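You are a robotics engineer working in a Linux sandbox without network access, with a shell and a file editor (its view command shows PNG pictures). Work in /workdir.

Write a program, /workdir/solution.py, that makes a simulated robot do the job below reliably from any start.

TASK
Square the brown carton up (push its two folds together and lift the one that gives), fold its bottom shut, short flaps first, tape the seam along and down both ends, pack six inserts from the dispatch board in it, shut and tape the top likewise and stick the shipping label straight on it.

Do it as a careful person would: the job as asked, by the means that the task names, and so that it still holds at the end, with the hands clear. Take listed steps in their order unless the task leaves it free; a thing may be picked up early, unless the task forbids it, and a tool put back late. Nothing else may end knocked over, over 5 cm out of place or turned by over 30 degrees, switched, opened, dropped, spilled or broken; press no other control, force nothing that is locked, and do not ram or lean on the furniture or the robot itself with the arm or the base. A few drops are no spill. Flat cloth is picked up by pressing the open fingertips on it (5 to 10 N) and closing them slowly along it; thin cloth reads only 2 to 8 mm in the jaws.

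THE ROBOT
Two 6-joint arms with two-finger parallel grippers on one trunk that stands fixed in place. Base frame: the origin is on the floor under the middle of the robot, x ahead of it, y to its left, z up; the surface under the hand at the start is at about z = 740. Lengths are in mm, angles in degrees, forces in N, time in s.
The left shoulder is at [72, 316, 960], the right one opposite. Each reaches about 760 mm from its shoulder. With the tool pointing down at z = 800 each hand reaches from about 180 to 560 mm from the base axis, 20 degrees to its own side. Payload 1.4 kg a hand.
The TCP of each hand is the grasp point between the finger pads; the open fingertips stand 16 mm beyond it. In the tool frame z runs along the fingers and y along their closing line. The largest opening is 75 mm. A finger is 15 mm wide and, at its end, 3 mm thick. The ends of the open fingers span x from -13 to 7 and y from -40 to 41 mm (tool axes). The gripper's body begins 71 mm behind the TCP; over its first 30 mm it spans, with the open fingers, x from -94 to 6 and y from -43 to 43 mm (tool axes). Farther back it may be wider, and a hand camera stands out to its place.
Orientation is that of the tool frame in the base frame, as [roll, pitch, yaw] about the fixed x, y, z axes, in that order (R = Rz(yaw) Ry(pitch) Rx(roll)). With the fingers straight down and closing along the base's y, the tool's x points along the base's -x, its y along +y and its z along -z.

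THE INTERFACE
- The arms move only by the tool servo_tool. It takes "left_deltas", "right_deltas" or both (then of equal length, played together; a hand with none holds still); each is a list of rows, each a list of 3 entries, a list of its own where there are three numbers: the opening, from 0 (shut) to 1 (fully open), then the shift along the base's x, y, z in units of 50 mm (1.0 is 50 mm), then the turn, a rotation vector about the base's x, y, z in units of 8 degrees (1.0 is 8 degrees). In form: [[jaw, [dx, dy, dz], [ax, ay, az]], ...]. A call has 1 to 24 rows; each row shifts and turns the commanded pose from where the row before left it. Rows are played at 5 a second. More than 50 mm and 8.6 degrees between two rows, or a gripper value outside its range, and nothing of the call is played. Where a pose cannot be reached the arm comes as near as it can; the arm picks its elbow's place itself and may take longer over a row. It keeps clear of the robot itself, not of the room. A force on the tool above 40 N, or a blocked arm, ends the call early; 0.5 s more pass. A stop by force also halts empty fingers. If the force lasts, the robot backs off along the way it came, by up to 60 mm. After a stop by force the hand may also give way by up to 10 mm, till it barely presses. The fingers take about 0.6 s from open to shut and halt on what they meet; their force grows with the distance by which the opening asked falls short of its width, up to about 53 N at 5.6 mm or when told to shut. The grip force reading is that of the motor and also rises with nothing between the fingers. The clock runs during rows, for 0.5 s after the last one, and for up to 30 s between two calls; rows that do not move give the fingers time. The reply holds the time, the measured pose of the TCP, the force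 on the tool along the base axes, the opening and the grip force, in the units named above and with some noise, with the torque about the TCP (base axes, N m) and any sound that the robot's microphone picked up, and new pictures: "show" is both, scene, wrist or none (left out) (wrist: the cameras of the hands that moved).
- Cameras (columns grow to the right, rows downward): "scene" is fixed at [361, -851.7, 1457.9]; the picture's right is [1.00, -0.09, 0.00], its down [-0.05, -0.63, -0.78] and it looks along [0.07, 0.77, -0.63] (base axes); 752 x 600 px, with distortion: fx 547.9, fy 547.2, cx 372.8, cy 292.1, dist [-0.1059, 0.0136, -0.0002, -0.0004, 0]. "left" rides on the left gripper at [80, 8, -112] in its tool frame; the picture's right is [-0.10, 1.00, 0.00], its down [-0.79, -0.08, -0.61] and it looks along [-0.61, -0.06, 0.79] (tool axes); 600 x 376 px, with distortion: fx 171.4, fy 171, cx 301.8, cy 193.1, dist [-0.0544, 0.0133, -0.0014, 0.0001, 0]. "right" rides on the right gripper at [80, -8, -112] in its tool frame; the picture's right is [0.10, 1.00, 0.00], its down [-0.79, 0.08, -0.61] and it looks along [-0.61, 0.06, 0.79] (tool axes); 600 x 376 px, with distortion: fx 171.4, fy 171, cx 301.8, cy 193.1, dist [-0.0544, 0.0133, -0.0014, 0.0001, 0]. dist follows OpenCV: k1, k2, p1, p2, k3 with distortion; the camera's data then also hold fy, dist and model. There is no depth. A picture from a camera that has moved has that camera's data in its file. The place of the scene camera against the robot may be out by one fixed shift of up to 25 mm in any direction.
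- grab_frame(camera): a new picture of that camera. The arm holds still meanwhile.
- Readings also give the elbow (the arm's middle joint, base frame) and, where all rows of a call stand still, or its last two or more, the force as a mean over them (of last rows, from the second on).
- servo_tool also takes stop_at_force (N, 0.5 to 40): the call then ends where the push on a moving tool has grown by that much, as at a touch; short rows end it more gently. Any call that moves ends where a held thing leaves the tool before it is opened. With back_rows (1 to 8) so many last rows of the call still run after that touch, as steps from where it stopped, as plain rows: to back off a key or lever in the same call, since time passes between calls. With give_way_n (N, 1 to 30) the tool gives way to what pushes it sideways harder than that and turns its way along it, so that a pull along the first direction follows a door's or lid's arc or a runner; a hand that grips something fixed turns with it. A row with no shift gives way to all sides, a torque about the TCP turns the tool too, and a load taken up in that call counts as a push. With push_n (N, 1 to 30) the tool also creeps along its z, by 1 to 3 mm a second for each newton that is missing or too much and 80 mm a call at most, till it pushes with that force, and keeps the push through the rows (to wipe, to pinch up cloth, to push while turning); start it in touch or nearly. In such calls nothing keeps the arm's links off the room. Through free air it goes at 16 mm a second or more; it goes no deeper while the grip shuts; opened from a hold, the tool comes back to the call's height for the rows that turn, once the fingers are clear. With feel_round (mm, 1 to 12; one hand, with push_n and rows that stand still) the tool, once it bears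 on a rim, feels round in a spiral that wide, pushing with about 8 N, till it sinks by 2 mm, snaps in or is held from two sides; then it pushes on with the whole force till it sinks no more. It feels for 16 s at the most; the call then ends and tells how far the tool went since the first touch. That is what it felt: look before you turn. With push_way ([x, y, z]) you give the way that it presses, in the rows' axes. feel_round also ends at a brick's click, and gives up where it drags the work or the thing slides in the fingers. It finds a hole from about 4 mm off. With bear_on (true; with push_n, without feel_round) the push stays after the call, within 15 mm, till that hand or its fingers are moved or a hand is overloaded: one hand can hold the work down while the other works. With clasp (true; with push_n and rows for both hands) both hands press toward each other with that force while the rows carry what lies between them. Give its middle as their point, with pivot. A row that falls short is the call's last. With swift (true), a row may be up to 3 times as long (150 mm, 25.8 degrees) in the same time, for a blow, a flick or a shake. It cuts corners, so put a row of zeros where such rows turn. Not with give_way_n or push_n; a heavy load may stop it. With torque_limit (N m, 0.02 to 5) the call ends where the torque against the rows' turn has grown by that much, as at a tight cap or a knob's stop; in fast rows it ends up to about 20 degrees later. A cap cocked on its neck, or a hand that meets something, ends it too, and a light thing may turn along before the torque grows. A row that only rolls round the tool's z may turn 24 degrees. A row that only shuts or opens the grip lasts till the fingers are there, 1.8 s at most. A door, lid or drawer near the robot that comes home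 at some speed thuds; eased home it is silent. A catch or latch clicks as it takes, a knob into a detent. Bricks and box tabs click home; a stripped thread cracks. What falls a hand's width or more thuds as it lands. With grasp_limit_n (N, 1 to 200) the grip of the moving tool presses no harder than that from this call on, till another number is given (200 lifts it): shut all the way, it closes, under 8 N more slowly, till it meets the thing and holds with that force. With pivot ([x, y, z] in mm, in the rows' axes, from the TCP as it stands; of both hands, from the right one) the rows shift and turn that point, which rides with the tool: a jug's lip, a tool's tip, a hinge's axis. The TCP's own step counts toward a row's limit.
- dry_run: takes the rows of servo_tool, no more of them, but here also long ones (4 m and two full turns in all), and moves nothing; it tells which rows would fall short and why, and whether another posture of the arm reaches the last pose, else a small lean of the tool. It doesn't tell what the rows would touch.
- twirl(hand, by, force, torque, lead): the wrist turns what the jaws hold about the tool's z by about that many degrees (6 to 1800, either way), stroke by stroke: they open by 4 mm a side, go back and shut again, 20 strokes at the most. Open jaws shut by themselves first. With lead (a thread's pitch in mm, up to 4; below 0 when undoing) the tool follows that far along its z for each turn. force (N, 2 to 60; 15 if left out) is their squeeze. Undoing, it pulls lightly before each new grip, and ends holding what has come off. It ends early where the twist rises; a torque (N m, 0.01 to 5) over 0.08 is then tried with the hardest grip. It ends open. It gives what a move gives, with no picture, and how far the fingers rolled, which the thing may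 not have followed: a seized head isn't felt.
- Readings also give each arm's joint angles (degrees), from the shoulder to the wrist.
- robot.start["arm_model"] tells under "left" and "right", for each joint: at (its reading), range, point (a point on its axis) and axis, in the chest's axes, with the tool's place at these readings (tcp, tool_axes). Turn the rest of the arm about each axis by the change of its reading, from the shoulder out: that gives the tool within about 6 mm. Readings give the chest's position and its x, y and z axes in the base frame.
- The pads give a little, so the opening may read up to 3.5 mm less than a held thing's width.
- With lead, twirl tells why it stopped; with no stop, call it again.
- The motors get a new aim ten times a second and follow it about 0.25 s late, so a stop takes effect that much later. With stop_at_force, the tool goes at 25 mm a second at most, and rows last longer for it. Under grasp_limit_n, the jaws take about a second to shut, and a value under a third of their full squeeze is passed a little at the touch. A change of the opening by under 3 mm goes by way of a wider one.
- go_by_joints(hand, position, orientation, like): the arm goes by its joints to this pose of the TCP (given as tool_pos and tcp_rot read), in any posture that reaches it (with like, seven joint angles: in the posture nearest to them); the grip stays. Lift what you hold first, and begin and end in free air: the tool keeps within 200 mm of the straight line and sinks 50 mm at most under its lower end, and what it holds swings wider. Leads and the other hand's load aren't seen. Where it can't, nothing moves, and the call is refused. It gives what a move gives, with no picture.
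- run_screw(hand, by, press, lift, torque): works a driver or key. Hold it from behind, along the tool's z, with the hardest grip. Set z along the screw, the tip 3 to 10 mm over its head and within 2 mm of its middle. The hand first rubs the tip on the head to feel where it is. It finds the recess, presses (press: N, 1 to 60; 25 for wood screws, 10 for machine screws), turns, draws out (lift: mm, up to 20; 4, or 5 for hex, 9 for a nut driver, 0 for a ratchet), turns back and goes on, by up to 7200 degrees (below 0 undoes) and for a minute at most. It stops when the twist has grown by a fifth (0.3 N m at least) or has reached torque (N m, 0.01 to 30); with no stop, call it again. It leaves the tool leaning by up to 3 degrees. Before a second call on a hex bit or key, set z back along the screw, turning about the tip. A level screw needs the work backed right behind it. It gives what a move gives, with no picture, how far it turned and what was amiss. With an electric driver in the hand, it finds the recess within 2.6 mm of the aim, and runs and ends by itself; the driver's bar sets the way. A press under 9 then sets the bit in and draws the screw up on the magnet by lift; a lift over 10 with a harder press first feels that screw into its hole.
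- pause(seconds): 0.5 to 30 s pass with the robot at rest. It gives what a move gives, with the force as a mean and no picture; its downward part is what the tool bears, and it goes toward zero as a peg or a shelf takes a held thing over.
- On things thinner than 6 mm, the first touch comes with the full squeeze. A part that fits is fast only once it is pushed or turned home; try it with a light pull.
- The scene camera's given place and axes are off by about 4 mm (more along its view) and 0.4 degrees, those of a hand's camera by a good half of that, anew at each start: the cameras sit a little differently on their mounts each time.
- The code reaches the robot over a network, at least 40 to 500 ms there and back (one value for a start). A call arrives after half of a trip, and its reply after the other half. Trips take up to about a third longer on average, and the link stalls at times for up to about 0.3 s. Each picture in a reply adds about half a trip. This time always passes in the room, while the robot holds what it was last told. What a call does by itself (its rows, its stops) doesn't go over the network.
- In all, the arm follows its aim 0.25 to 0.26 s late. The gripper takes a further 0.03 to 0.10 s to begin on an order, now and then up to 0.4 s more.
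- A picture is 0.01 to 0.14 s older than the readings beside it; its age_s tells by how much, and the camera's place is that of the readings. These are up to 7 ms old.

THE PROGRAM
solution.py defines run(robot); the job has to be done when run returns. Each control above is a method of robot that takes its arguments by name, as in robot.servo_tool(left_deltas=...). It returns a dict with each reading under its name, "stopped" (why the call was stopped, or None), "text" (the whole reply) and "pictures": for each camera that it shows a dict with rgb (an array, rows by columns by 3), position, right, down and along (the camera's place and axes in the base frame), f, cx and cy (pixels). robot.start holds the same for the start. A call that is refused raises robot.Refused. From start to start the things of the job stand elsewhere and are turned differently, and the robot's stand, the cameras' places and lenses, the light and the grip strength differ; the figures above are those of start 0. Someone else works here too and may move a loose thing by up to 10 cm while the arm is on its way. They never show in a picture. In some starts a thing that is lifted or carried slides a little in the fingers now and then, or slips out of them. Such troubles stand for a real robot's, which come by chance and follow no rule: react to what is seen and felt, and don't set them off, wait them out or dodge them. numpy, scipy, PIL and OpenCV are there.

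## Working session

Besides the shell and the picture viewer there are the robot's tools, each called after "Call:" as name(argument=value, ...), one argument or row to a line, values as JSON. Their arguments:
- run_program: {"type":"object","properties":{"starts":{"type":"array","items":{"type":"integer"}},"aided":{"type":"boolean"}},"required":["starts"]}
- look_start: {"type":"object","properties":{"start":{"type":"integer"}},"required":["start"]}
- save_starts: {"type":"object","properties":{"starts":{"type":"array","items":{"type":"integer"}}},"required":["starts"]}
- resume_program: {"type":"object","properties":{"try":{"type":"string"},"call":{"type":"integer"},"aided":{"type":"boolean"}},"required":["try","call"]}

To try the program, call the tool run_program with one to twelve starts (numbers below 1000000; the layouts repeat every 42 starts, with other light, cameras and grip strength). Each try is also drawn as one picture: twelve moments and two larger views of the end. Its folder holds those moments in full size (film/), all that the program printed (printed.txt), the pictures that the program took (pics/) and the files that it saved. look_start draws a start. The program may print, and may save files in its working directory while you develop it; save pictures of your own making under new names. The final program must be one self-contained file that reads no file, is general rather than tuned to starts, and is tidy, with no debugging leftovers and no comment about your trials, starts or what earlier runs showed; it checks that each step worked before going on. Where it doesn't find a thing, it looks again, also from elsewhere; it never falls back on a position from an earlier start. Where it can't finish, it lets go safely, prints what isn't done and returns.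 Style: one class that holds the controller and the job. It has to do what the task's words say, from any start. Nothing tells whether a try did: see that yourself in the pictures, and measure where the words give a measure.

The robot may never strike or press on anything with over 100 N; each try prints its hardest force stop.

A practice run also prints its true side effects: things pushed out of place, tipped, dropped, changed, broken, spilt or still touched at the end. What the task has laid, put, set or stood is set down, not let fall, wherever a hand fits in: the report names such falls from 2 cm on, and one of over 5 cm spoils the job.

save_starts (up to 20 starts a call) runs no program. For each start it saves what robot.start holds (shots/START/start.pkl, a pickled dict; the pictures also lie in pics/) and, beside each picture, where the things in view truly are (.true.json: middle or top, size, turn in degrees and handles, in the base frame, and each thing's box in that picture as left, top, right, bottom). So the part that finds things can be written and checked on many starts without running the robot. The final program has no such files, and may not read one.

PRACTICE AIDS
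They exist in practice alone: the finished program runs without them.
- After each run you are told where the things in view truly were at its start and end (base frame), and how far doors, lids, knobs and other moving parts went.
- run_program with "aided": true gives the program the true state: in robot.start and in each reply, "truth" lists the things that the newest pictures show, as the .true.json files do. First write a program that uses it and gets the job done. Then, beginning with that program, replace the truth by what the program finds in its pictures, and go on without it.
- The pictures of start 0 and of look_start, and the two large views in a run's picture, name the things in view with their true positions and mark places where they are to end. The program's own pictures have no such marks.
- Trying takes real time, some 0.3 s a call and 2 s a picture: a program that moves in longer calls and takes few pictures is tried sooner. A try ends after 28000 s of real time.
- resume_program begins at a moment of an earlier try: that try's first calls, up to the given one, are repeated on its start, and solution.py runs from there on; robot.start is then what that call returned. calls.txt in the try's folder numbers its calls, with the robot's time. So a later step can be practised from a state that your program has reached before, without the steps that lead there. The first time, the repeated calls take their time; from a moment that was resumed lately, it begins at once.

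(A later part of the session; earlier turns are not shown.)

```bash
cd /workdir; cat dev/src/00_head.py dev/src/10_geo.py dev/src/15_shapes.py
```

```text
"""Squares up, tapes, packs, shuts and labels a carton with two soft arms.

Lengths are in mm, angles in degrees and forces in N. A pose is a 4 x 4 matrix in the base
frame. A hand is LEFT or RIGHT, which is also the sign of y on its side.
"""
import contextlib
import itertools

import cv2
import numpy as np
from scipy.sparse.csgraph import dijkstra
from scipy.spatial.transform import Rotation

LEFT, RIGHT = HANDS = (1, -1)
NAME = {LEFT: "left", RIGHT: "right"}
X, Y, Z = np.eye(3)

# The arms: link lengths, joint ranges, and how the soft joints behave.
SHOULDER, UPPER_ARM, FOREARM, WRIST_LINK, ELBOW_BEND = 20.0, 264.0, 252.2, 74.1, 13.77
WRIST = np.array([-44.0, 0, -166.2])
LOW = np.array([-147.0, -87, 21, -87, 4, -117])
HIGH = np.array([172.0, 117, 174, 87, 176, 117])
STIFFNESS = np.array([80.0, 80, 80, 10, 10, 10])  # N m per radian
FRICTION = np.array([0.35, 0.95, 0.95, 0.9, 1.05, 0.9])  # how far a joint trails its aim
FLEX = np.array([0.1, 0.03, 0.04, 0.08, 0.11, 0.12])  # unread yield per degree of that trail

# Points of the shut fingers' end, and balls (x, y, z, radius) that cover the hand.
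TIP, HEEL, TOE = np.array([[-3.0, 0, 16], [-13, 0, 16], [7, 0, 16]])
FINGER = np.array([(-8, 1, 12, 4), (2, 1, 12, 4), (-13, 2, 0, 6), (0, 2, 0, 6), (-22, 3, -16, 8),
                   (-3, 5, -16, 9), (-38, 5, -34, 10), (-6, 8, -35, 12), (-72, 6, -58, 11),
                   (-42, 9, -55, 14), (-8, 12, -57, 15)], float)
PALM = np.array([(x, y, -86, 21) for x in (-76, -44, -12) for y in (-25, 25)]
                + [(-44, 0, -120, 35), (-44, 0, -160, 38), (-44, 0, -195, 32), (15, 0, -115, 11),
                   (38, 0, -115, 11), (60, 0, -115, 12), (86, 0, -119, 24)], float)

TABLE = 740.0
BOARD_TOP = 748.0
INSERT_TOP = 782.0
LABEL_TOP = 823.0
GUN_HEIGHT = 777.0
# The tape gun in its own frame: roller, weight, centre of gravity, and balls that cover it.
ROLLER, GUN_WEIGHT, GUN_BALANCE = np.array([141.0, -50, 0]), 3.5, np.array([20.0, 0, 0])
GUN_BALLS = np.array([(x, -18.5, 0, 19) for x in (-138, -105, -30)] + [(105, -25, 0, 25), (141, -50, -12, 14), (141, -50, 12, 14)]
                     + [(36 + x, 8 + y, 0, 27) for x, y in ((31, 0), (15, 27), (-15, 27), (-31, 0), (-15, -27), (15, -27))])
ON_TOP, ON_WALL = 65.3, 136.3  # the roller's middle from the carton's, as it rolls on these
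FLAP, FLAP_NOTCH = 86.0, (1.0, 3.0)
# How the carton can rest: its turn from standing, and its middle's height with square and sheared walls.
POSTURES = {"lying": (-90 * X, 3.7, 85), "on flaps": (0 * X, 137, 0), "on end": (90 * Y, 3.7, 120),
            "upright": (0 * X, 53, 0)}
INSERT_WEIGHT, INSERT_BALLS = 0.5, np.array([(x, y, 17, 21) for x in (-8, 8) for y in (-20, 20)])
INSERTS = [f"insert {number}" for number in range(1, 7)]
SURE = 0.4  # the share of its edges that shows a thing to be there


def unit(v):
    v = np.asarray(v, float)
    return v / (np.linalg.norm(v, axis=-1, keepdims=True) + 1e-12)


def stack(*parts):
    return np.stack(np.broadcast_arrays(*parts), -1).astype(float)


def dot(a, b):
    return (a * b).sum(-1)


def sin(angle):
    return np.sin(np.radians(angle))


def cos(angle):
    return np.cos(np.radians(angle))


def heading(v):
    return np.degrees(np.arctan2(v[..., 1], v[..., 0]))


def wrap(angle, period=360):
    return (angle + period / 2) % period - period / 2


def pose(axes=np.eye(3), place=(0, 0, 0)):
    out = np.zeros(np.broadcast_shapes(np.shape(axes)[:-2], np.shape(place)[:-1]) + (4, 4))
    out[..., :3, :3], out[..., :3, 3], out[..., 3, 3] = axes, place, 1
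    return out


def shift(x=0, y=0, z=0):
    return pose(place=stack(x, y, z))


def turn(axis, angle=1.0):
    """The pose turned by the rotation vector axis * angle."""
    vector = np.asarray(axis, float) * np.asarray(angle, float)[..., None]
    axes = Rotation.from_rotvec(vector.reshape(-1, 3), degrees=True).as_matrix()
    return pose(axes.reshape(vector.shape + (3,)))


def aligned(z, x):
    """The pose with this z axis, and its x axis as near to x as can be."""
    z = unit(z)
    y = unit(np.cross(z, x))
    return pose(stack(np.cross(y, z), y, z))


def put(frame, points):
    return rotate(frame, points) + frame[..., :3, 3]


def rotate(frame, vectors):
    return (frame[..., :3, :3] @ np.asarray(vectors, float)[..., None])[..., 0]


def placed(frame, point, place):
    """The frame, shifted so that this point of it comes to the place."""
    return pose(place=place - put(frame, point)) @ frame


def inverse(frame):
    return np.linalg.inv(frame)


def twist(a, b):
    """Shift and rotation vector that lead from pose a to pose b."""
    axes = b[..., :3, :3] @ np.swapaxes(a[..., :3, :3], -1, -2)
    vector = Rotation.from_matrix(axes.reshape(-1, 3, 3)).as_rotvec(degrees=True)
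    return b[..., :3, 3] - a[..., :3, 3], vector.reshape(axes.shape[:-1])


def blend(a, b, share, pivot=(0, 0, 0)):
    share = np.asarray(share, float)
    place = put(a, pivot) + share[..., None] * (put(b, pivot) - put(a, pivot))
    return placed(turn(twist(a, b)[1], share) @ a, pivot, place)


def box_distance(points, box):
    """Signed distance from a box, which is its frame and its half sizes."""
    frame, half = box
    over = np.abs((points - frame[:3, 3]) @ frame[:3, :3]) - half
    return np.linalg.norm(np.maximum(over, 0), axis=-1) + np.minimum(over.max(-1), 0)


def box(frame, low, high):
    return frame @ pose(place=np.add(low, high) / 2), np.subtract(high, low) / 2


def chain(hand, joints):
    """The tool's pose, and the places of shoulder, elbow, forearm's end and wrist motor."""
    base, lift, elbow, pitch, swing, roll = np.moveaxis(np.asarray(joints, float), -1, 0)
    out = stack(cos(base), -hand * sin(base), 0)
    across = np.cross(Z, out)

    def along(rise):
        return cos(rise)[..., None] * out + sin(rise)[..., None] * Z

    a = np.array([60, 300 * hand, 960]) + SHOULDER * out
    b = a + UPPER_ARM * along(90 - lift)
    c = b + FOREARM * along(90 - lift - elbow + ELBOW_BEND)
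    link, under = along(90 - lift - elbow - pitch), along(-lift - elbow - pitch)
    z = sin(swing)[..., None] * link - hand * cos(swing)[..., None] * across
    x = cos(roll)[..., None] * under - hand * sin(roll)[..., None] * np.cross(z, under)
    wrist = c + WRIST_LINK * link
    return placed(aligned(z, x), WRIST, wrist), (a, b, c, wrist - 66 * under)


def nominal_mount(hand):
    return shift(79.6, 8 * hand, -112.3) @ aligned((-0.6093, -0.0595 * hand, 0.7907),
                                                   (-0.0975 * hand, 0.9952, 0))


def forward(hand, joints):
    return chain(hand, joints)[0]


def solve(hand, tool):
    """Joint angles for a pose. Beyond the arm's length the elbow's angle leaves its range."""
    wrist = put(tool, WRIST) - [60, 300 * hand, 960]
    out = unit(wrist * [1, 1, 0])
    across = np.cross(Z, out)
    x, z = tool[..., :3, 0], tool[..., :3, 2]
    link = unit(z - across * dot(z, across)[..., None])
    end = wrist - WRIST_LINK * link - SHOULDER * out
    span = np.linalg.norm(end, axis=-1)
    bend = (span ** 2 - UPPER_ARM ** 2 - FOREARM ** 2) / (2 * UPPER_ARM * FOREARM)
    bend = np.degrees(np.arccos(np.clip(bend, -1, 1)))
    rise = heading(stack(dot(end, out), end[..., 2])) + heading(
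        stack(UPPER_ARM + FOREARM * cos(bend), FOREARM * sin(bend)))
    elbow = bend + ELBOW_BEND - np.maximum(span - UPPER_ARM - FOREARM, 0) / 3
    pitch = wrap(rise - bend - ELBOW_BEND - heading(stack(dot(link, out), link[..., 2])))
    swing = heading(stack(-hand * dot(z, across), dot(z, link)))
    under = np.cross(across, link)
    roll = heading(stack(dot(under, x), -hand * dot(np.cross(under, x), z)))
    return stack(-hand * heading(out), 90 - rise, elbow, pitch, swing, roll)


def eased(hand, tool, pivot=TIP):
    """The pose, leant outward about a point of the tool as far as the wrist's range calls for."""
    for _ in range(6):
        joints = solve(hand, tool)
        axis = stack(-hand * sin(joints[..., 0]), -cos(joints[..., 0]), 0)
        lean = 0.6 * np.maximum(np.maximum(joints[..., 3] - 76, 2 * (38 - joints[..., 2])).clip(None, 20), 0)
        tool = placed(turn(axis, lean) @ tool, pivot, put(tool, pivot))
    return tool


def jacobian(hand, joints, point):
    """Shift of a point of the tool per degree of each joint, a row for each."""
    joints = np.asarray(joints)[..., None, :]
    return (put(forward(hand, joints + 0.01 * np.eye(6)), point)
            - put(forward(hand, joints), point)) / 0.01


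def lean_for(hand, joints, point, force):
    """How far the joints' aims must lead for this point of the tool to exert the force."""
    torque = dot(jacobian(hand, joints, point), np.asarray(force, float)[..., None, :])
    return np.degrees(np.degrees(torque) / 1000 / STIFFNESS) * (1 + FLEX)


# The things of the job, each as a list of boxes. Values start with x, y and yaw, and may come in rows.

def level(values, height=0.0):
    values = np.asarray(values, float)
    return shift(values[..., 0], values[..., 1], height) @ turn(Z, values[..., 2])


def block(length, width, low, high):
    return lambda values: [box(level(values), (-length / 2, -width / 2, low), (length / 2, width / 2, high))]


def leaflet_shape(values):
    return [box(level(values, TABLE + 2) @ turn(Y, -60), (0, -210, -1), (297, 210, 1))]


def gun_parts(frame):
    """Handle, roll, hub and roller."""
    return [box(frame, (-153.5, -29.5, -16), (-33, -7.5, 16)), box(frame, (-19, -47, -24), (91, 63, 24)),
            box(frame, (-2, -30, 24), (74, 46, 25)), box(frame, (128.5, -62.5, -25), (153.5, -37.5, 25))]


def gun_shape(values):
    return gun_parts(level(values, GUN_HEIGHT))


def carton_frame(values, posture):
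    """The carton's middle, with x along its long walls and z toward the end that is worked on."""
    tip, rise, side = POSTURES[posture]
    return level(values, TABLE + rise + side * sin(np.asarray(values)[..., 3])) @ turn(tip)


def carton_parts(values, posture):
    """Walls, flaps of the worked end and flaps of the other end, each in the order +y, +x, -y, -x.

    The values go on with the angle between the walls and the eight flaps' angles.
    """
    values = np.asarray(values, float)
    frame, skew = carton_frame(values, posture), values[..., 3]
    long_wall = shift(85 * cos(skew), 85 * sin(skew) + 2)
    short_wall = shift(120) @ turn(Z, skew - 180) @ shift(0, 2)
    walls = [(frame @ turn(Z, about) @ wall, half) for about in (0, 180)
             for wall, half in ((long_wall, np.array([120, 1.8, 51])), (short_wall, np.array([85, 1.8, 47])))]
    flaps = [box(wall @ turn(Y, 180 * end) @ shift(z=half[2]) @ turn(X, values[..., 4 + 4 * end + i]),
                 (FLAP_NOTCH[i % 2] - half[0], -1.8, 0), (half[0] - FLAP_NOTCH[i % 2], 1.8, FLAP))
             for end in (0, 1) for i, (wall, half) in enumerate(walls)]
    return walls + flaps


def balance(parts):
    """The centre of gravity of boxes of one material."""
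    return np.average([frame[:3, 3] for frame, _ in parts], 0, [half.prod() for _, half in parts])


SHAPES = {"table edge": block(1, 1000, TABLE - 2, TABLE), "leaflet": leaflet_shape,
          "taping board": block(270, 330, TABLE, BOARD_TOP), "gun": gun_shape,
          "label": block(76, 114, LABEL_TOP - 1, LABEL_TOP),
          "dispatch board": block(180, 320, TABLE, BOARD_TOP),
          **dict.fromkeys(INSERTS, block(48, 72, BOARD_TOP, INSERT_TOP))}


def sideways(hand, lean, pitch):
    """A hand that points ahead and down by pitch, leans out to its side and has its camera outermost."""
    return turn(Y, pitch) @ aligned(stack(cos(lean), -hand * sin(lean), 0), hand * Y)


def outline(half):
    """Short strokes along a box's edges, as their two ends. A square box stands for a drum."""
    if half[0] == half[1]:
        angles = np.arange(0, 360, 400 / half[0])[:, None] + np.degrees([[[0]], [[1 / half[0]]]])
        return stack(half[0] * cos(angles), half[0] * sin(angles), [-half[2], half[2]]).reshape(2, -1, 3)
    strokes = []
    for axis, a, b in itertools.product(range(3), (-1, 1), (-1, 1)):
        along = np.linspace(-half[axis], half[axis], 2 + int(half[axis] / 5))[1:-1] + [[0], [1]]
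        strokes.append(np.roll(stack(along, a * half[axis - 2], b * half[axis - 1]), axis, -1))
    return np.concatenate(strokes, 1)


def hidden(points, eye, parts):
    """Which points lie behind any of these boxes."""
    out = np.zeros(len(points), bool)
    for frame, half in parts:
        half = np.maximum(half * ([0.8, 0.8, 1] if half[0] == half[1] else 1) - 0.7, 0.01)
        start = (points - frame[:3, 3]) @ frame[:3, :3]
        way = (eye - points) @ frame[:3, :3] + 1e-9
        a, b = (-half - start) / way, (half - start) / way
        out |= np.minimum(a, b).max(1).clip(0) < np.maximum(a, b).min(1).clip(None, 1)
    return out
```

```bash
cd /workdir; cat dev/src/20_arm.py
```

```text
class CartonJob:
    """The controller of both arms, what it knows of the bench, and the job's steps."""

    def __init__(self, robot):
        self.robot = robot
        self.reading = robot.start
        self.random = np.random.default_rng(0)
        self.offset = {h: np.zeros(6) for h in HANDS}  # true less read joint angles
        self.mount = {h: nominal_mount(h) for h in HANDS}
        self.point = {h: TIP for h in HANDS}  # the point of the tool that works
        self.load = {h: None for h in HANDS}  # weight, its place and the balls of a held thing
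        self.held = {}  # the frame of a held thing in the tool's
        self.jaw = {h: min(1.0, self.reading[NAME[h] + "_opening"] / 75) for h in HANDS}
        self.things = {"table": [box(pose(), (150, -1000, 600), (1200, 1000, TABLE))],
                       "robot": [box(pose(), (-100, -400, 800), (130, 400, 915))]}
        self.known = {}  # the values of each thing's shape
        self.posture = "lying"
        self.rips = 0  # how often tape was heard to come off the roll
        self.command, self.goal, self.force, self.way, self.trim = {}, {}, {}, {}, {}
        self.start_from_readings()

    # ---------------------------------------------------------------- driving the arms

    def call(self, name, **arguments):
        reply = getattr(self.robot, name)(**arguments)
        self.reading = {**self.reading, **reply}
        self.rips += "rip" in reply["text"].partition("heard:")[2].partition("\n")[0]
        return reply

    def read_pose(self, hand):
        angles = self.reading[NAME[hand] + "_tcp_rot"]
        return pose(Rotation.from_euler("xyz", angles, degrees=True).as_matrix(),
                    self.reading[NAME[hand] + "_tool_pos"])

    def joints(self, hand, read=None):
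        """The true joint angles, as well as they are known."""
        read = solve(hand, self.read_pose(hand) if read is None else read)
        return read + self.offset[hand] + FLEX * (read - solve(hand, self.command[hand]))

    def tool(self, hand):
        return forward(hand, self.joints(hand))

    def wanted(self, hand):
        return forward(hand, self.goal[hand])

    def error(self, hand):
        """From the working point to where it should be."""
        return put(self.wanted(hand), self.point[hand]) - put(self.tool(hand), self.point[hand])

    def opening(self, hand):
        return self.reading[NAME[hand] + "_opening"]

    def start_from_readings(self):
        """The robot holds its measured poses at the start and after a stop."""
        for hand in HANDS:
            self.command[hand] = self.read_pose(hand)
            self.goal[hand] = self.joints(hand)
            self.force[hand], self.way[hand], self.trim[hand] = np.zeros(3), np.zeros(6), np.zeros(6)

    def recover(self):
        """After rows that were not played, makes the measured poses the commanded ones."""
        self.start_from_readings()
        for hand, tool in self.command.items():
            with contextlib.suppress(self.robot.Refused):
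                self.call("go_by_joints", hand=NAME[hand], position=tool[:3, 3].tolist(),
                          orientation=Rotation.from_matrix(tool[:3, :3]).as_euler("xyz", degrees=True).tolist())

    def send(self, aims, jaws):
        """Plays rows of motor angles and jaw openings, split as the robot needs them."""
        rows = {h: [] for h in aims}
        for i in range(len(next(iter(aims.values())))):
            ends = {h: forward(h, np.clip(aims[h][i], LOW, HIGH)) for h in aims}
            steps = {h: twist(self.command[h], ends[h]) for h in aims}
            parts = 1 + int(max(max(np.linalg.norm(d) / 49, np.linalg.norm(r) / 8.5)
                                for d, r in steps.values()))
            for hand, (d, r) in steps.items():
                self.command[hand], self.jaw[hand] = ends[hand], float(jaws[hand][i])
                rows[hand] += parts * [[self.jaw[hand], (d / 50 / parts).tolist(),
                                        (r / 8 / parts).tolist()]]
        for first in range(0, len(rows[hand]), 24):
            self.call("servo_tool", **{NAME[h] + "_deltas": rows[h][first:first + 24] for h in rows})
            if self.reading["stopped"]:
                self.start_from_readings()
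                raise RuntimeError(f"the arm was stopped: {self.reading['stopped']}")
            if "approached as far as" in self.reading["text"]:
                self.recover()
                raise RuntimeError("the arm fell short of its way")

    def follow(self, paths, forces=None, jaws=None, rest=True):
        """Follows rows of true joint angles, leading them for friction, weight and force."""
        aims, openings = {}, {}
        for hand, path in paths.items():
            force = (forces or {}).get(hand, np.zeros((len(path), 3)))
            aim = path - self.offset[hand] + self.trim[hand]
            aim += lean_for(hand, path, self.point[hand], force)
            if self.load[hand]:
                aim += lean_for(hand, path, self.load[hand][1], self.load[hand][0] * Z)
            lead = []
            for joints in path:
                self.way[hand] = np.clip(self.way[hand] + 4 * (joints - self.goal[hand]), -1, 1)
                self.goal[hand] = joints
                lead.append(FRICTION * self.way[hand])
            self.force[hand] = force[-1]
            aims[hand] = aim + lead
            if rest:
                aims[hand] = np.vstack([aims[hand], aims[hand][-1], aim[-1] + 0.5 * lead[-1]])
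            jaw = (jaws or {}).get(hand, self.jaw[hand])
            openings[hand] = np.interp(range(len(aims[hand])), (-1, len(path) - 1),
                                       (self.jaw[hand], jaw))
        self.send(aims, openings)

    def move(self, poses, forces=None, jaws=None, step=25, rest=True):
        """Moves the hands together in straight lines through their poses.

        Each hand exerts its force (one, or one for each pose) with its working point.
        """
        poses = {h: np.reshape(p, (-1, 4, 4)) for h, p in poses.items()}
        keys = {h: np.concatenate([[self.wanted(h)], poses[h]]) for h in poses}
        loads = {h: np.vstack([self.force[h], np.broadcast_to(
            (forces or {}).get(h, 0.0), (len(poses[h]), 3))]) for h in poses}
        paths, pushes = {h: [] for h in poses}, {h: [] for h in poses}
        for i in range(len(next(iter(poses.values())))):
            rows = 1 + int(max(max(
                np.linalg.norm(np.diff(put(keys[h][i:i + 2], self.point[h]), axis=0)) / step,
                np.linalg.norm(twist(*keys[h][i:i + 2])[1]) / min(6.5, step / 3),
                np.linalg.norm(loads[h][i + 1] - loads[h][i]) / 2.5) for h in poses))
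            share = np.arange(1, rows + 1) / rows
            for h in poses:
                paths[h].extend(solve(h, blend(*keys[h][i:i + 2], share, self.point[h])))
                pushes[h].extend(loads[h][i] + share[:, None] * (loads[h][i + 1] - loads[h][i]))
        for hand in poses:
            if self.slack(hand, np.array(paths[hand])).min() < -4:
                raise RuntimeError(f"the {NAME[hand]} hand cannot reach its work")
        self.follow({h: np.array(paths[h]) for h in poses},
                    {h: np.array(pushes[h]) for h in poses}, jaws, rest)

    def settle(self, *hands, within=2.5):
        """In free air: works the remaining error of the joints off."""
        for _ in range(3):
            hands = [h for h in hands if np.linalg.norm(self.error(h)) > within]
            if not hands:
                return
            for hand in hands:
                miss = self.goal[hand] - self.joints(hand)
                short = miss * self.way[hand] > 0
                self.trim[hand] = np.clip(self.trim[hand] + np.where(
                    short | (abs(miss) > FRICTION), 0.8 * miss, 0), -4, 4)
                self.way[hand] = np.where(abs(miss) > 0.2, np.sign(miss), 0)
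            self.follow({h: self.goal[h][None] for h in hands})

    def track(self, ways, axes, force, most, free=(1, 1, 1)):
        """Follows rows of poses and learns the force that this takes, along the free ones of these axes."""
        learnt = {h: np.array(force, float) for h in ways}
        for i in range(len(next(iter(ways.values())))):
            self.move({h: ways[h][i] for h in ways},
                      {h: rotate(axes[h][i], learnt[h]) for h in ways}, step=14, rest=False)
            for hand in ways:
                arm, along = (hand, self.goal[hand], self.point[hand]), axes[hand][i, :3, :3].T
                give = lean_for(*arm, along) @ jacobian(*arm) @ along.T + np.eye(3)
                learnt[hand] += 0.7 * np.linalg.solve(give, along @ self.error(hand) * free) * free
                learnt[hand] *= np.where(free, most / max(most, np.linalg.norm(learnt[hand] * free)), 1)

    def grip(self, hand, jaw):
        """Sets the jaws and waits for them."""
        self.send({hand: np.tile(solve(hand, self.command[hand]), (3, 1))}, {hand: [jaw] * 3})

    # ---------------------------------------------------------------- keeping clear

    def slack(self, hand, joints):
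        """Degrees left to the nearest end of a joint's range."""
        read = joints - self.offset[hand]
        return np.minimum(read - LOW, HIGH - read).min(-1)

    def balls(self, hand, joints, jaw=None, fingers=0, laden=True):
        """Centres and radii of the balls that cover an arm, less so many from each finger's end."""
        tool, (shoulder, elbow, end, motor) = chain(hand, joints)
        finger = FINGER[fingers:] + [0, 37.5 * (self.jaw[hand] if jaw is None else jaw), 0, 0]
        held = self.load[hand][2] if self.load[hand] and laden else np.zeros((0, 4))
        local = np.vstack([finger, finger * [1, -1, 1, 1], PALM, held])
        links = [shoulder + t * (elbow - shoulder) for t in (0.4, 0.7, 1)]
        links += [elbow + t * (end - elbow) for t in (0.2, 0.4, 0.6, 0.8, 1)] + [motor]
        centres = local[:, :3] @ np.swapaxes(tool[..., :3, :3], -1, -2) + tool[..., None, :3, 3]
        return (np.concatenate([centres, np.stack(links, -2)], -2),
                np.r_[local[:, 3], 42, 42, 48, 40, 36, 36, 36, 42, 40])

    def room(self, hand, joints, jaw=None, fingers=0, ignore=()):
        """Distance between an arm and the things on the bench."""
        centres, radii = self.balls(hand, joints, jaw, fingers, laden=not fingers)
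        return np.min([(box_distance(centres, part) - radii).min(-1)
                       for name, parts in self.things.items() if name not in ignore
                       for part in parts], 0)

    def apart(self, hand, joints, others):
        """Distance between an arm and the other one."""
        (a, ra), (b, rb) = self.balls(hand, joints), self.balls(-hand, others)
        squares = (dot(a, a)[..., None] + dot(b, b)[..., None, :]
                   - 2 * a @ np.swapaxes(b, -1, -2))
        return (np.sqrt(np.maximum(squares, 0)) - ra[:, None] - rb).min((-1, -2))

    def clearance(self, hand, joints):
        return np.minimum(self.room(hand, joints), self.apart(hand, joints, self.goal[-hand]) - 10)

    def route(self, hand, target, margin):
        """Corners of a free way in joint space to the target, or None."""
        lever = np.array([8.0, 7, 6, 4.5, 4, 3])
        ends = np.array([self.goal[hand], target])
        tight = self.clearance(hand, ends) - 2

        def free(a, b):
            path = np.linspace(a, b, 3 + int(np.linalg.norm((b - a) * lever) / 18))
            away = np.linalg.norm((path[:, None] - ends) * lever, axis=-1)
            return (self.clearance(hand, path) > np.minimum(margin, (tight + 0.1 * away).min(1))).all()

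        if free(*ends):
            return ends
        spread = self.random.uniform(0.1, 1, (600, 1)) * [35, 30, 35, 45, 40, 45]
        nodes = self.random.normal(
            ends[0] + self.random.uniform(-0.3, 1.3, (600, 1)).clip(0, 1) * (ends[1] - ends[0]), spread)
        nodes = nodes[(self.slack(hand, nodes) > 2) & (self.clearance(hand, nodes) > margin + 5)]
        nodes = np.vstack([ends, nodes[:160]])
        cost = np.linalg.norm((nodes[:, None] - nodes) * lever, axis=-1) + 80
        proven = set()
        for _ in range(700):
            before = dijkstra(cost, indices=1, return_predecessors=True)[1]
            way = [0]
            while way[-1] > 1 or len(way) == 1:
                way.append(before[way[-1]])
            if way[-1] < 0:
                break
            for a, b in itertools.pairwise(way):
                if (a, b) not in proven and not free(nodes[a], nodes[b]):
                    cost[a, b] = cost[b, a] = np.inf
                    break
                proven.add((a, b))
            else:
                return nodes[way]
        return None

    def travel(self, hand, target, jaw=None):
        """Goes to a pose by a way that touches nothing."""
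        joints = solve(hand, target)
        if self.slack(hand, joints) < -2:
            raise RuntimeError(f"the {NAME[hand]} hand cannot reach its work")
        for margin in (30, 18, 10):
            corners = self.route(hand, joints, margin)
            if corners is not None:
                break
        else:
            raise RuntimeError(f"the {NAME[hand]} hand finds no free way")
        path, pace = [], 0.65 if self.load[hand] or margin < 20 else 1
        for a, b in itertools.pairwise(corners):
            tools = forward(hand, np.linspace(a, b, 11))
            d, r = (10 * np.linalg.norm(v, axis=1).max() for v in twist(tools[:-1], tools[1:]))
            share = np.linspace(0, 1, 3 + int(max(d / 38, r / 7) / pace))[1:, None]
            path.extend(a + (b - a) * (share - 0.06 * sin(360 * share)))
        self.trim[hand] *= 0.5
        self.follow({hand: np.array(path)}, jaws=None if jaw is None else {hand: jaw})

    def approach(self, ways, jaws=None):
        """Brings hands to the first poses of their ways. A hand that would be in the way is parked."""
        for turn_number, (hand, way) in enumerate(ways.items()):
            joints = solve(hand, way[:1] if -hand in ways else way)
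            if not turn_number and self.apart(hand, joints, self.goal[-hand]).min() < 35:
                self.park(-hand)
            self.travel(hand, way[0], None if self.load[hand] else (jaws or {}).get(hand, 0))
        self.settle(*ways)

    def rating(self, hand, ways, jaw=None, fingers=0, ignore=()):
        """Rates ways (rows of poses) by reach and room: 1 is ample, 0 is none."""
        joints = solve(hand, ways)
        reach = self.slack(hand, joints).min(-1) / 15
        rating = np.minimum(reach, 1) + 0.02 * np.minimum(reach, 3)
        good = reach > -0.2
        room = self.room(hand, joints[good], jaw, fingers, ignore).min(-1) / 20
        rating[good] += np.minimum(room - np.minimum(reach[good], 1), 0)
        return rating

    def touching(self, hand, ways, jaw, row):
        """Rates ways on which the fingertips move the carton, which they meet in this row."""
        return np.minimum(self.rating(hand, ways, jaw, ignore=("carton",)),
                          self.rating(hand, ways[:, row:row + 1], jaw, fingers=4) + 0.5)

    @staticmethod
    def best(rating, *choices):
        """The best rating among the combinations of the choices, and its combination. First choices are liked."""
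        options = np.array(list(itertools.product(*choices)), float)
        ratings = np.concatenate([rating(*part.T[..., None])
                                  for part in np.array_split(options, 1 + len(options) // 200)])
        best = np.argmax(ratings - 0.15 * (abs(options - options[0]) / (np.ptp(options, axis=0) + 1e-9)).sum(1))
        return ratings[best], options[best]

    def choose(self, what, rating, *choices):
        rating, option = self.best(rating, *choices)
        print("   choose", what, option, round(rating, 2))  # DEBUG
        if rating < -0.15:
            raise RuntimeError(f"there is no reach or room to {what}")
        return option
```

```bash
cd /workdir; cat dev/src/30_cam.py dev/src/40_fit.py
```

```text
    # ---------------------------------------------------------------- cameras

    def picture(self, hand):
        """A picture, with what is needed to place its camera."""
        view = dict(self.call("grab_frame", camera=NAME[hand])["pictures"][NAME[hand]])
        camera = pose(place=view["position"]) @ aligned(view["along"], view["right"])
        joints = self.joints(hand, camera @ inverse(nominal_mount(hand)))
        view.update(hand=hand, joints=joints - self.offset[hand],
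                    pose=forward(hand, joints) @ self.mount[hand])
        own = np.column_stack(self.balls(hand, joints, self.opening(hand) / 75, laden=False))
        other = np.column_stack(self.balls(-hand, self.joints(-hand), self.opening(-hand) / 75))
        slide = np.array([(-4, y, -66, 15) for y in np.linspace(-1, 1, 7) * (22 + 0.45 * self.opening(hand))])
        slide[:, :3] = put(forward(hand, joints), slide[:, :3])
        own = np.vstack([slide, own[np.linalg.norm(own[:, :3] - view["pose"][:3, 3], axis=1) > 72]])
        view["clear"] = self.unhidden(view, np.vstack([own + [0, 0, 0, 2], other + [0, 0, 0, 5]]))
        return view

    @staticmethod
    def pixels(view, points):
        """Where points show in a picture; far outside it for those behind or beside the camera."""
        world = inverse(view["pose"]).astype(np.float32)
        x, y, depth = world[:3, :3] @ points.reshape(-1, 3).T.astype(np.float32) + world[:3, 3:]
        depth = np.maximum(depth, 1e-3)
        x, y = (x / depth).clip(-5, 5), (y / depth).clip(-5, 5)
        k1, k2, p1, p2, k3, fx, fy, cx, cy = map(float, [*view["dist"], *(view[k] for k in ("f", "fy", "cx", "cy"))])
        r2 = np.minimum(x * x + y * y, 6)
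        gain = 1 + r2 * (k1 + r2 * (k2 + r2 * k3)) + 2 * (p1 * y + p2 * x)
        return np.stack([fx * (x * gain + p2 * r2) + cx, fy * (y * gain + p1 * r2) + cy],
                        -1).reshape(points.shape[:-1] + (2,))

    @staticmethod
    def sample(image, pixels):
        flat = pixels.reshape(-1, pixels.shape[-2], 2).astype(np.float32)
        out = cv2.remap(image, flat, None, cv2.INTER_LINEAR)
        return out.reshape(pixels.shape[:-1] + image.shape[2:])

    def unhidden(self, view, balls):
        """Mask of the picture that these balls leave free."""
        mask = np.ones(view["rgb"].shape[:2], np.uint8)
        ring = stack(cos(np.arange(0, 360, 30)), sin(np.arange(0, 360, 30)), 0)
        for centre, radius in zip(balls[:, :3], balls[:, 3]):
            sight = centre - view["pose"][:3, 3]
            rim = centre + 1.1 * radius * rotate(aligned(sight, (0.3, 0.5, 0.8)), ring)
            rim = rim[unit(rim - view["pose"][:3, 3]) @ view["pose"][:3, 2] > 0.2]
            if len(rim) > 2:
                cv2.fillConvexPoly(mask, cv2.convexHull(self.pixels(view, rim).astype(np.int32)), 0)
        return mask

    @staticmethod
    def grid(height, pitch):
        """Points of a level map of the bench, ahead at the top and the left at the left."""
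        return stack(np.arange(860, 140, -pitch)[:, None], np.arange(760, -760, -pitch), height)

    def from_above(self, view, points):
        """The picture laid onto a map's points, and how well it shows each."""
        pixels = self.pixels(view, points)
        sight = points - view["pose"][:3, 3]
        steep = -unit(sight)[..., 2]
        worth = self.sample(view["clear"], pixels) * (steep > 0.4) * steep ** 3
        return self.sample(view["rgb"], pixels), worth * 300 / max(sight[0, 0, 2] * -1, 200)

    def viewpoints(self, hand, target, distances, slopes, bearings=(0, 360), count=1500):
        """Joint angles with a free arm and the target in the camera's open view."""
        slope, bearing, roll, distance, off = self.random.uniform(
            *np.transpose([slopes, bearings, (0, 360), distances, (8, 22)]), (count, 5)).T
        back = stack(cos(slope) * cos(bearing), cos(slope) * sin(bearing), sin(slope))
        tools = aligned(-back, stack(cos(roll), sin(roll), 0)) @ turn(Y, off)
        joints = solve(hand, placed(tools, self.mount[hand][:3, 3], target + distance[:, None] * back))
        joints = joints[self.slack(hand, joints) > 6]
        return joints[self.clearance(hand, joints) > 30]

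    def park(self, hand):
        self.travel(hand, forward(hand, np.array([-35.0, -15, 115, 45, 90, 0])))

    # ---------------------------------------------------------------- calibration

    def tour(self):
        """Pictures of the bench from many postures of both arms."""
        self.things["unknown"] = [box(pose(), (180, -900, TABLE), (900, 900, 835)),
                                  box(pose(), (630, -900, TABLE), (900, 900, 1150))]
        views = []
        for hand in sorted(HANDS, key=lambda h: h * self.tool(h)[1, 3]):
            self.park(hand)
        for hand in HANDS:
            chosen = [self.goal[hand]]
            for side, lowest in 3 * [(370, 55), (0, 65), (330, 45), (-230, 38)]:
                options = self.viewpoints(hand, np.array([460, side * hand, 760]), (250, 420),
                                          (lowest, 90), count=3000)
                options = options[self.slack(hand, options) > 10]
                novelty = np.linalg.norm((options[:, None] - chosen) * [1.3, 1, 1, 1.3, 1.2, 0.7], axis=-1)
                chosen.append(options[novelty.min(1).argmax()])
            for joints in sorted(chosen[1:], key=lambda q: q[5] + 0.4 * q[0]):
                self.travel(hand, forward(hand, joints), jaw=0)
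                views.append(self.picture(hand))
            self.park(hand)
        return views

    def features(self, view):
        """Marks in a picture: their places on the map, looks, rays and whether they are print."""
        points = self.grid(775, 1.6)
        image, worth = self.from_above(view, points)
        grey = cv2.cvtColor(image, cv2.COLOR_RGB2GRAY)
        sift = cv2.SIFT_create(contrastThreshold=0.02, edgeThreshold=6)
        found = sift.detect(grey, cv2.erode((worth > 0).astype(np.uint8), np.ones((11, 11))))
        marks = {(k.pt, k.size): cv2.KeyPoint(*k.pt, k.size, 0, octave=k.octave)
                 for k in found if k.size < 16}
        if len(marks) < 3:
            return None
        marks, looks = sift.compute(grey, list(marks.values()))
        at = np.array([k.pt for k in marks])
        places = points[0, 0] - 1.6 * stack(at[:, 1], at[:, 0], 0)
        pale = cv2.dilate(image.min(-1), np.ones((9, 9)))
        return (places, np.sqrt(looks / looks.sum(1, keepdims=True)),
                unit(put(inverse(view["pose"]), places)), self.sample(pale, at) > 0.7 * pale.max())

    def matches(self, views):
        """Marks seen in two pictures: the pictures' numbers, both rays, and whether they are print."""
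        marks, out = [self.features(view) for view in views], []
        for (i, a), (j, b) in itertools.combinations(enumerate(marks), 2):
            if a and b:
                unlike = 1 - a[1] @ b[1].T
                unlike[np.linalg.norm(a[0][:, None] - b[0], axis=-1) > 90] = 2
                mate, (first, second) = unlike.argmin(1), np.partition(unlike, 1).T[:2]
                k = np.flatnonzero((unlike.argmin(0)[mate] == np.arange(len(mate)))
                                   & (first < 0.7 * second) & (first < 0.1))
                k = self.random.permutation(k)[:60]
                out.append((np.full(len(k), i), np.full(len(k), j), a[2][k], b[2][mate[k]], a[3][k]))
        return [np.concatenate(part) for part in zip(*out)]

    def calibrate(self, views):
        """Finds the joints' zero errors and the cameras' mounts that make the pictures agree.

        Each picture may also turn a little by itself, for the play in the joints.
        """
        first, second, rays_a, rays_b, printed = self.matches(views)
        doubt = np.r_[np.tile([1.5, 0.5, 0.5, 3, 3, 3, 1.2, 1.2, 1.2, 0.2, 0.2, 0.2], 2),
                      np.full(3 * len(views), 0.2)]
        hands = np.array([view["hand"] for view in views])
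        joints = np.array([view["joints"] for view in views])

        def unpack(values):
            values = values * doubt
            arms = {h: (v[:6], nominal_mount(h) @ shift(*v[6:9]) @ turn(v[9:]))
                    for h, v in zip(HANDS, values[:24].reshape(2, 12))}
            cameras = turn(values[24:].reshape(-1, 3))
            for hand, (offset, mount) in arms.items():
                own = hands == hand
                cameras[own] = forward(hand, joints[own] + offset) @ mount @ cameras[own]
            return arms, cameras

        def misses(values):
            """By how many pixels two rays miss, the height where they meet, and pixels per mm of it."""
            cameras = unpack(values)[1]
            a, b = rotate(cameras[first], rays_a), rotate(cameras[second], rays_b)
            base, normal = cameras[second, :3, 3] - cameras[first, :3, 3], np.cross(a, b)
            spans = np.hypot(*(np.linalg.norm(np.cross(base, ray), axis=1) for ray in (a, b)))
            reach = dot(np.cross(base, b), normal) / dot(normal, normal)
            return (171 * dot(base, normal) / spans, cameras[first, 2, 3] + reach * a[:, 2],
                    0.2 * np.linalg.norm(normal, axis=1))

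        values = np.zeros(len(doubt))
        for scale in (14, 10, 7, 5, 3.5, 2.5, 2, 1.5, 1.2, 1, 0.8, 0.7, 0.7):
            across, height, gain = misses(values)
            known = np.where(height > (INSERT_TOP + LABEL_TOP) / 2, LABEL_TOP, INSERT_TOP)
            flat = printed & (abs(height - known) < 5 * scale + 4) & (scale < 3)
            trials = [misses(values + 1e-3 * e) for e in np.eye(len(values))]
            miss = np.r_[across, (height - known) * gain]
            slopes = np.array([np.r_[t[0] - across, (t[1] - height) * gain] for t in trials]) / 1e-3
            weight = np.r_[abs(height - 820) < 110 + 10 * scale, flat] / (1 + (miss / scale) ** 2) ** 2
            weight /= 3 * min(scale, 2) ** 2
            values -= np.linalg.solve(slopes * weight @ slopes.T + np.eye(len(values)),
                                      slopes @ (weight * miss) + values)
        pairs = (hands[first] + hands[second])[abs(across) < 1]
        if min((pairs == kind).sum() for kind in (-2, 0, 2)) < 40:
            raise RuntimeError("the pictures do not agree")
        arms, cameras = unpack(values)
        for hand, (offset, mount) in arms.items():
            self.goal[hand] = self.goal[hand] + offset - self.offset[hand]
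            self.offset[hand], self.mount[hand] = offset, mount
        for view, camera in zip(views, cameras):
            view["pose"] = camera

    # ---------------------------------------------------------------- finding things

    def edges(self, view, blur):
        """The picture's edges as vectors of twice their direction, spread over so many pixels; and its mask."""
        if "edges" not in view:
            image = np.log(cv2.GaussianBlur(view["rgb"].astype(np.float32), (0, 0), 0.8) + 15)
            image = np.dstack([image.mean(-1), 1.5 * (image[..., 0] - image[..., 2])])
            slope = (cv2.Scharr(image, -1, 1, 0) + 1j * cv2.Scharr(image, -1, 0, 1)) / 32
            doubled = (slope ** 2).sum(-1)
            power, across = abs(doubled), np.angle(doubled) / 2
            at, step = stack(*np.indices(power.shape)[::-1]), stack(np.cos(across), np.sin(across))
            ridge = power >= np.maximum(self.sample(power, at + step), self.sample(power, at - step))
            doubled *= -1.0 * ridge * view["clear"] / (power + 0.025 ** 2)
            view["edges"] = stack(doubled.real, doubled.imag).astype(np.float32)
        spread = cv2.GaussianBlur(view["edges"], (0, 0), blur) * (2.5 * blur)
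        spread /= np.maximum(1, np.hypot(spread[..., :1], spread[..., 1:]))
        return np.dstack([spread, view["clear"]])

    def rate(self, shape, rows, views, maps, hiding, most=None):
        """For rows of values, the share of a shape's edges that the pictures show there.

        What the shape hides of itself is judged from the first row.
        """
        parts = shape(rows)
        first = [(frame[0], half) for frame, half in parts]
        wires = [outline(half) for _, half in parts]
        points = np.vstack([put(frame, wire[0]) for (frame, _), wire in zip(first, wires)])
        owner = np.repeat(range(len(parts)), [wire.shape[1] for wire in wires])
        wires = np.concatenate(wires, 1).astype(np.float32)
        frames = np.stack([frame[:, :3] for frame, _ in parts], 1).astype(np.float32)
        scores, total = np.zeros(len(rows)), np.full(len(rows), 10.0)
        for view, edges in zip(views, maps):
            seen = np.flatnonzero(~hidden(points, view["pose"][:3, 3], [*first, *hiding]))
            seen = np.sort(self.random.permutation(seen)[:most])
            for chunk in np.array_split(np.arange(len(rows)), 1 + len(rows) // 500) if len(seen) else ():
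                start, end = self.pixels(view, np.concatenate(
                    [wires[:, None, seen[owner[seen] == i]] @ np.swapaxes(frames[chunk, i, :, :3], 1, 2)
                     + frames[chunk, None, i, :, 3] for i in np.unique(owner[seen])], 2))
                (x, y), (a, b, clear) = np.moveaxis(end - start, -1, 0), np.moveaxis(self.sample(edges, start), -1, 0)
                scores[chunk] += ((a * (x * x - y * y) + b * 2 * x * y) / (x * x + y * y + 0.02)).clip(0).sum(1)
                total[chunk] += (0.2 + 0.8 * clear).sum(1)
        return scores / total

    def fit(self, shape, views, guess, spread, hiding=()):
        """The values, within their spread from the guess, that lay a shape best onto the edges; and how well.

        Rival candidates are improved by random steps, in ever sharper pictures, while the worst drop out.
        """
        guess, spread = np.array(guess, float), np.array(spread, float)
        corners = np.stack([put(frame, sign * half) for sign in (1, -1) for frame, half
                            in shape(guess + np.eye(len(guess) + 1, len(guess), -1))], 1)
        grain = np.minimum(1.5 / np.linalg.norm(corners[1:] - corners[0], axis=-1).max(1).clip(0.01), spread) + 1e-9
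        count = int(np.clip(2 * np.prod(np.maximum(spread / (4 * grain), 1)), 300, 30000))
        rows = np.vstack([guess, guess + spread * self.random.uniform(-1, 1, (count, len(guess)))])
        rivals = min(32, 4 + count // 300)
        for blur in (6, 4, 2.6, 1.7, 1.2):
            maps = [self.edges(view, blur) for view in views]
            for _ in range(3):
                scores = self.rate(shape, rows, views, maps, hiding, 70 if rivals > 8 else 200)
                rows = rows[np.argsort(0.006 * (((rows - guess) / (spread + 1e-9)) ** 2).sum(1) - scores)]
                elite = []
                while len(elite) < rivals and len(rows):
                    near = (abs(rows - rows[0]) < 2 * blur * grain).all(1)
                    elite.append(np.resize(rows[near], (6, len(guess))))
                    rows = rows[~near]
                parents = np.repeat(np.vstack(elite), max(6, 36 // len(elite)), 0)
                noise = self.random.normal(0, 0.5 * blur * grain, parents.shape)
                noise *= self.random.random(noise.shape) < 3 / np.count_nonzero(spread)
                rows = np.vstack([*elite, parents + noise]).clip(guess - spread, guess + spread)
            rivals = rivals // 2 + 1 if blur > 2 else 1
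        best = elite[0].mean(0)
        return best, self.rate(shape, best[None], views, maps, hiding)[0]

    def showing(self, views, place, radius, count):
        """The pictures that show the surroundings of a place best."""
        ring = stack(place[0] + radius * cos(np.arange(0, 360, 30)), place[1] + radius * sin(np.arange(0, 360, 30)), 770)

        def worth(view):
            sight = view["pose"][:3, 3] - ring
            return np.mean(self.sample(view["clear"], self.pixels(view, ring)) * sight[:, 2] / dot(sight, sight))

        return sorted(views, key=worth)[-count:]

    def shape(self, name):
        return SHAPES.get(name, lambda values: carton_parts(values, self.posture))

    def note(self, name, values):
        """Takes these values as the thing's state."""
        self.known[name] = np.array(values, float)
        self.things[name] = self.shape(name)(self.known[name])
        if name == "label":
            self.things["feeder"] = [box(level(values), (-64, -40, TABLE), (64, 90, LABEL_TOP))]

    def survey(self, views):
        """Finds everything on the bench."""
        def find(name, guess, spread):
            guess, spread = np.array(guess, float), np.array(spread, float)
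            rough = self.fit(self.shape(name), self.showing(views, guess, 1.2 * spread[:2].max(), 10), guess, spread)[0]
            spread[:3] = np.minimum(spread[:3], (10, 10, 3))
            values, found = self.fit(self.shape(name), self.showing(views, rough, 80, 8), rough, spread)
            print("   found", name, values[:4], round(found, 2))  # DEBUG
            if found < 0.3:
                raise RuntimeError(f"the {name} is not to be seen")
            self.note(name, values)
            return values

        find("table edge", (280, 0, 0), (140, 0, 10))
        find("leaflet", (720, 0, 0), (150, 200, 12))
        find("carton", np.r_[450, -50, 90, 2.2, np.zeros(8)], np.r_[170, 170, 90, np.zeros(9)])
        board = find("taping board", (450, -420, -90), (170, 170, 25))
        find("gun", board + [0, 60, 90], (110, 110, 30))
        find("label", board + [45, -60, 0], (110, 110, 20))
        board = find("dispatch board", (450, 350, 0), (170, 200, 90))
        for name, place in zip(INSERTS, itertools.product((-41, 41), (-102, 0, 102), (0,))):
            find(name, np.r_[put(level(board), place)[:2], board[2]], (30, 40, 25))
        del self.things["unknown"]

    def face(self, hand, target, distance, anew=False):
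        """Brings a hand's camera to a view of the target from its own side: the nearest, or any."""
        for slopes, bearings, spread in (((38, 62), (25, 85), 30), ((30, 90), (10, 120), 70)):
            options = self.viewpoints(hand, target, distance + np.array([-spread, spread]), slopes,
                                      sorted(180 - hand * np.array(bearings)), 2500)
            if len(options):
                away = np.linalg.norm(options - self.goal[hand], axis=1) * (not anew)
                self.travel(hand, forward(hand, options[away.argmin()]), jaw=0)
                return self.picture(hand)
        raise RuntimeError(f"the {NAME[hand]} hand finds no place to look from")

    def look(self, name, spread, hands=HANDS, views=()):
        """Finds a thing near where it is expected, else all round there and from other places."""
        guess, spread, views = self.known[name], np.array(spread, float), list(views)
        target = balance(self.things[name])
        hiding = [part for other, parts in self.things.items() if other not in (name, "table") for part in parts]
        for attempt in range(3):
            if attempt or not views:
                views += [self.face(hand, target, 350 if name == "carton" else 260, attempt) for hand in hands]
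            values, found = self.fit(self.shape(name), views, guess, spread, hiding)
            print("   look", name, values, round(found, 2))  # DEBUG
            if found < SURE:
                wide = np.r_[120, 120, 35, np.minimum(spread[3:], 1)]
                rough = self.fit(self.shape(name), views, guess, wide, hiding)[0]
                values, found = max((values, found), self.fit(self.shape(name), views, rough, spread, hiding),
                                    key=lambda fit: fit[1])
                print("   look wide", name, values, round(found, 2))  # DEBUG
            if found > SURE * (0.9 - 0.1 * attempt):
                self.note(name, values)
                return values
        raise RuntimeError(f"the {name} is not to be seen")
```

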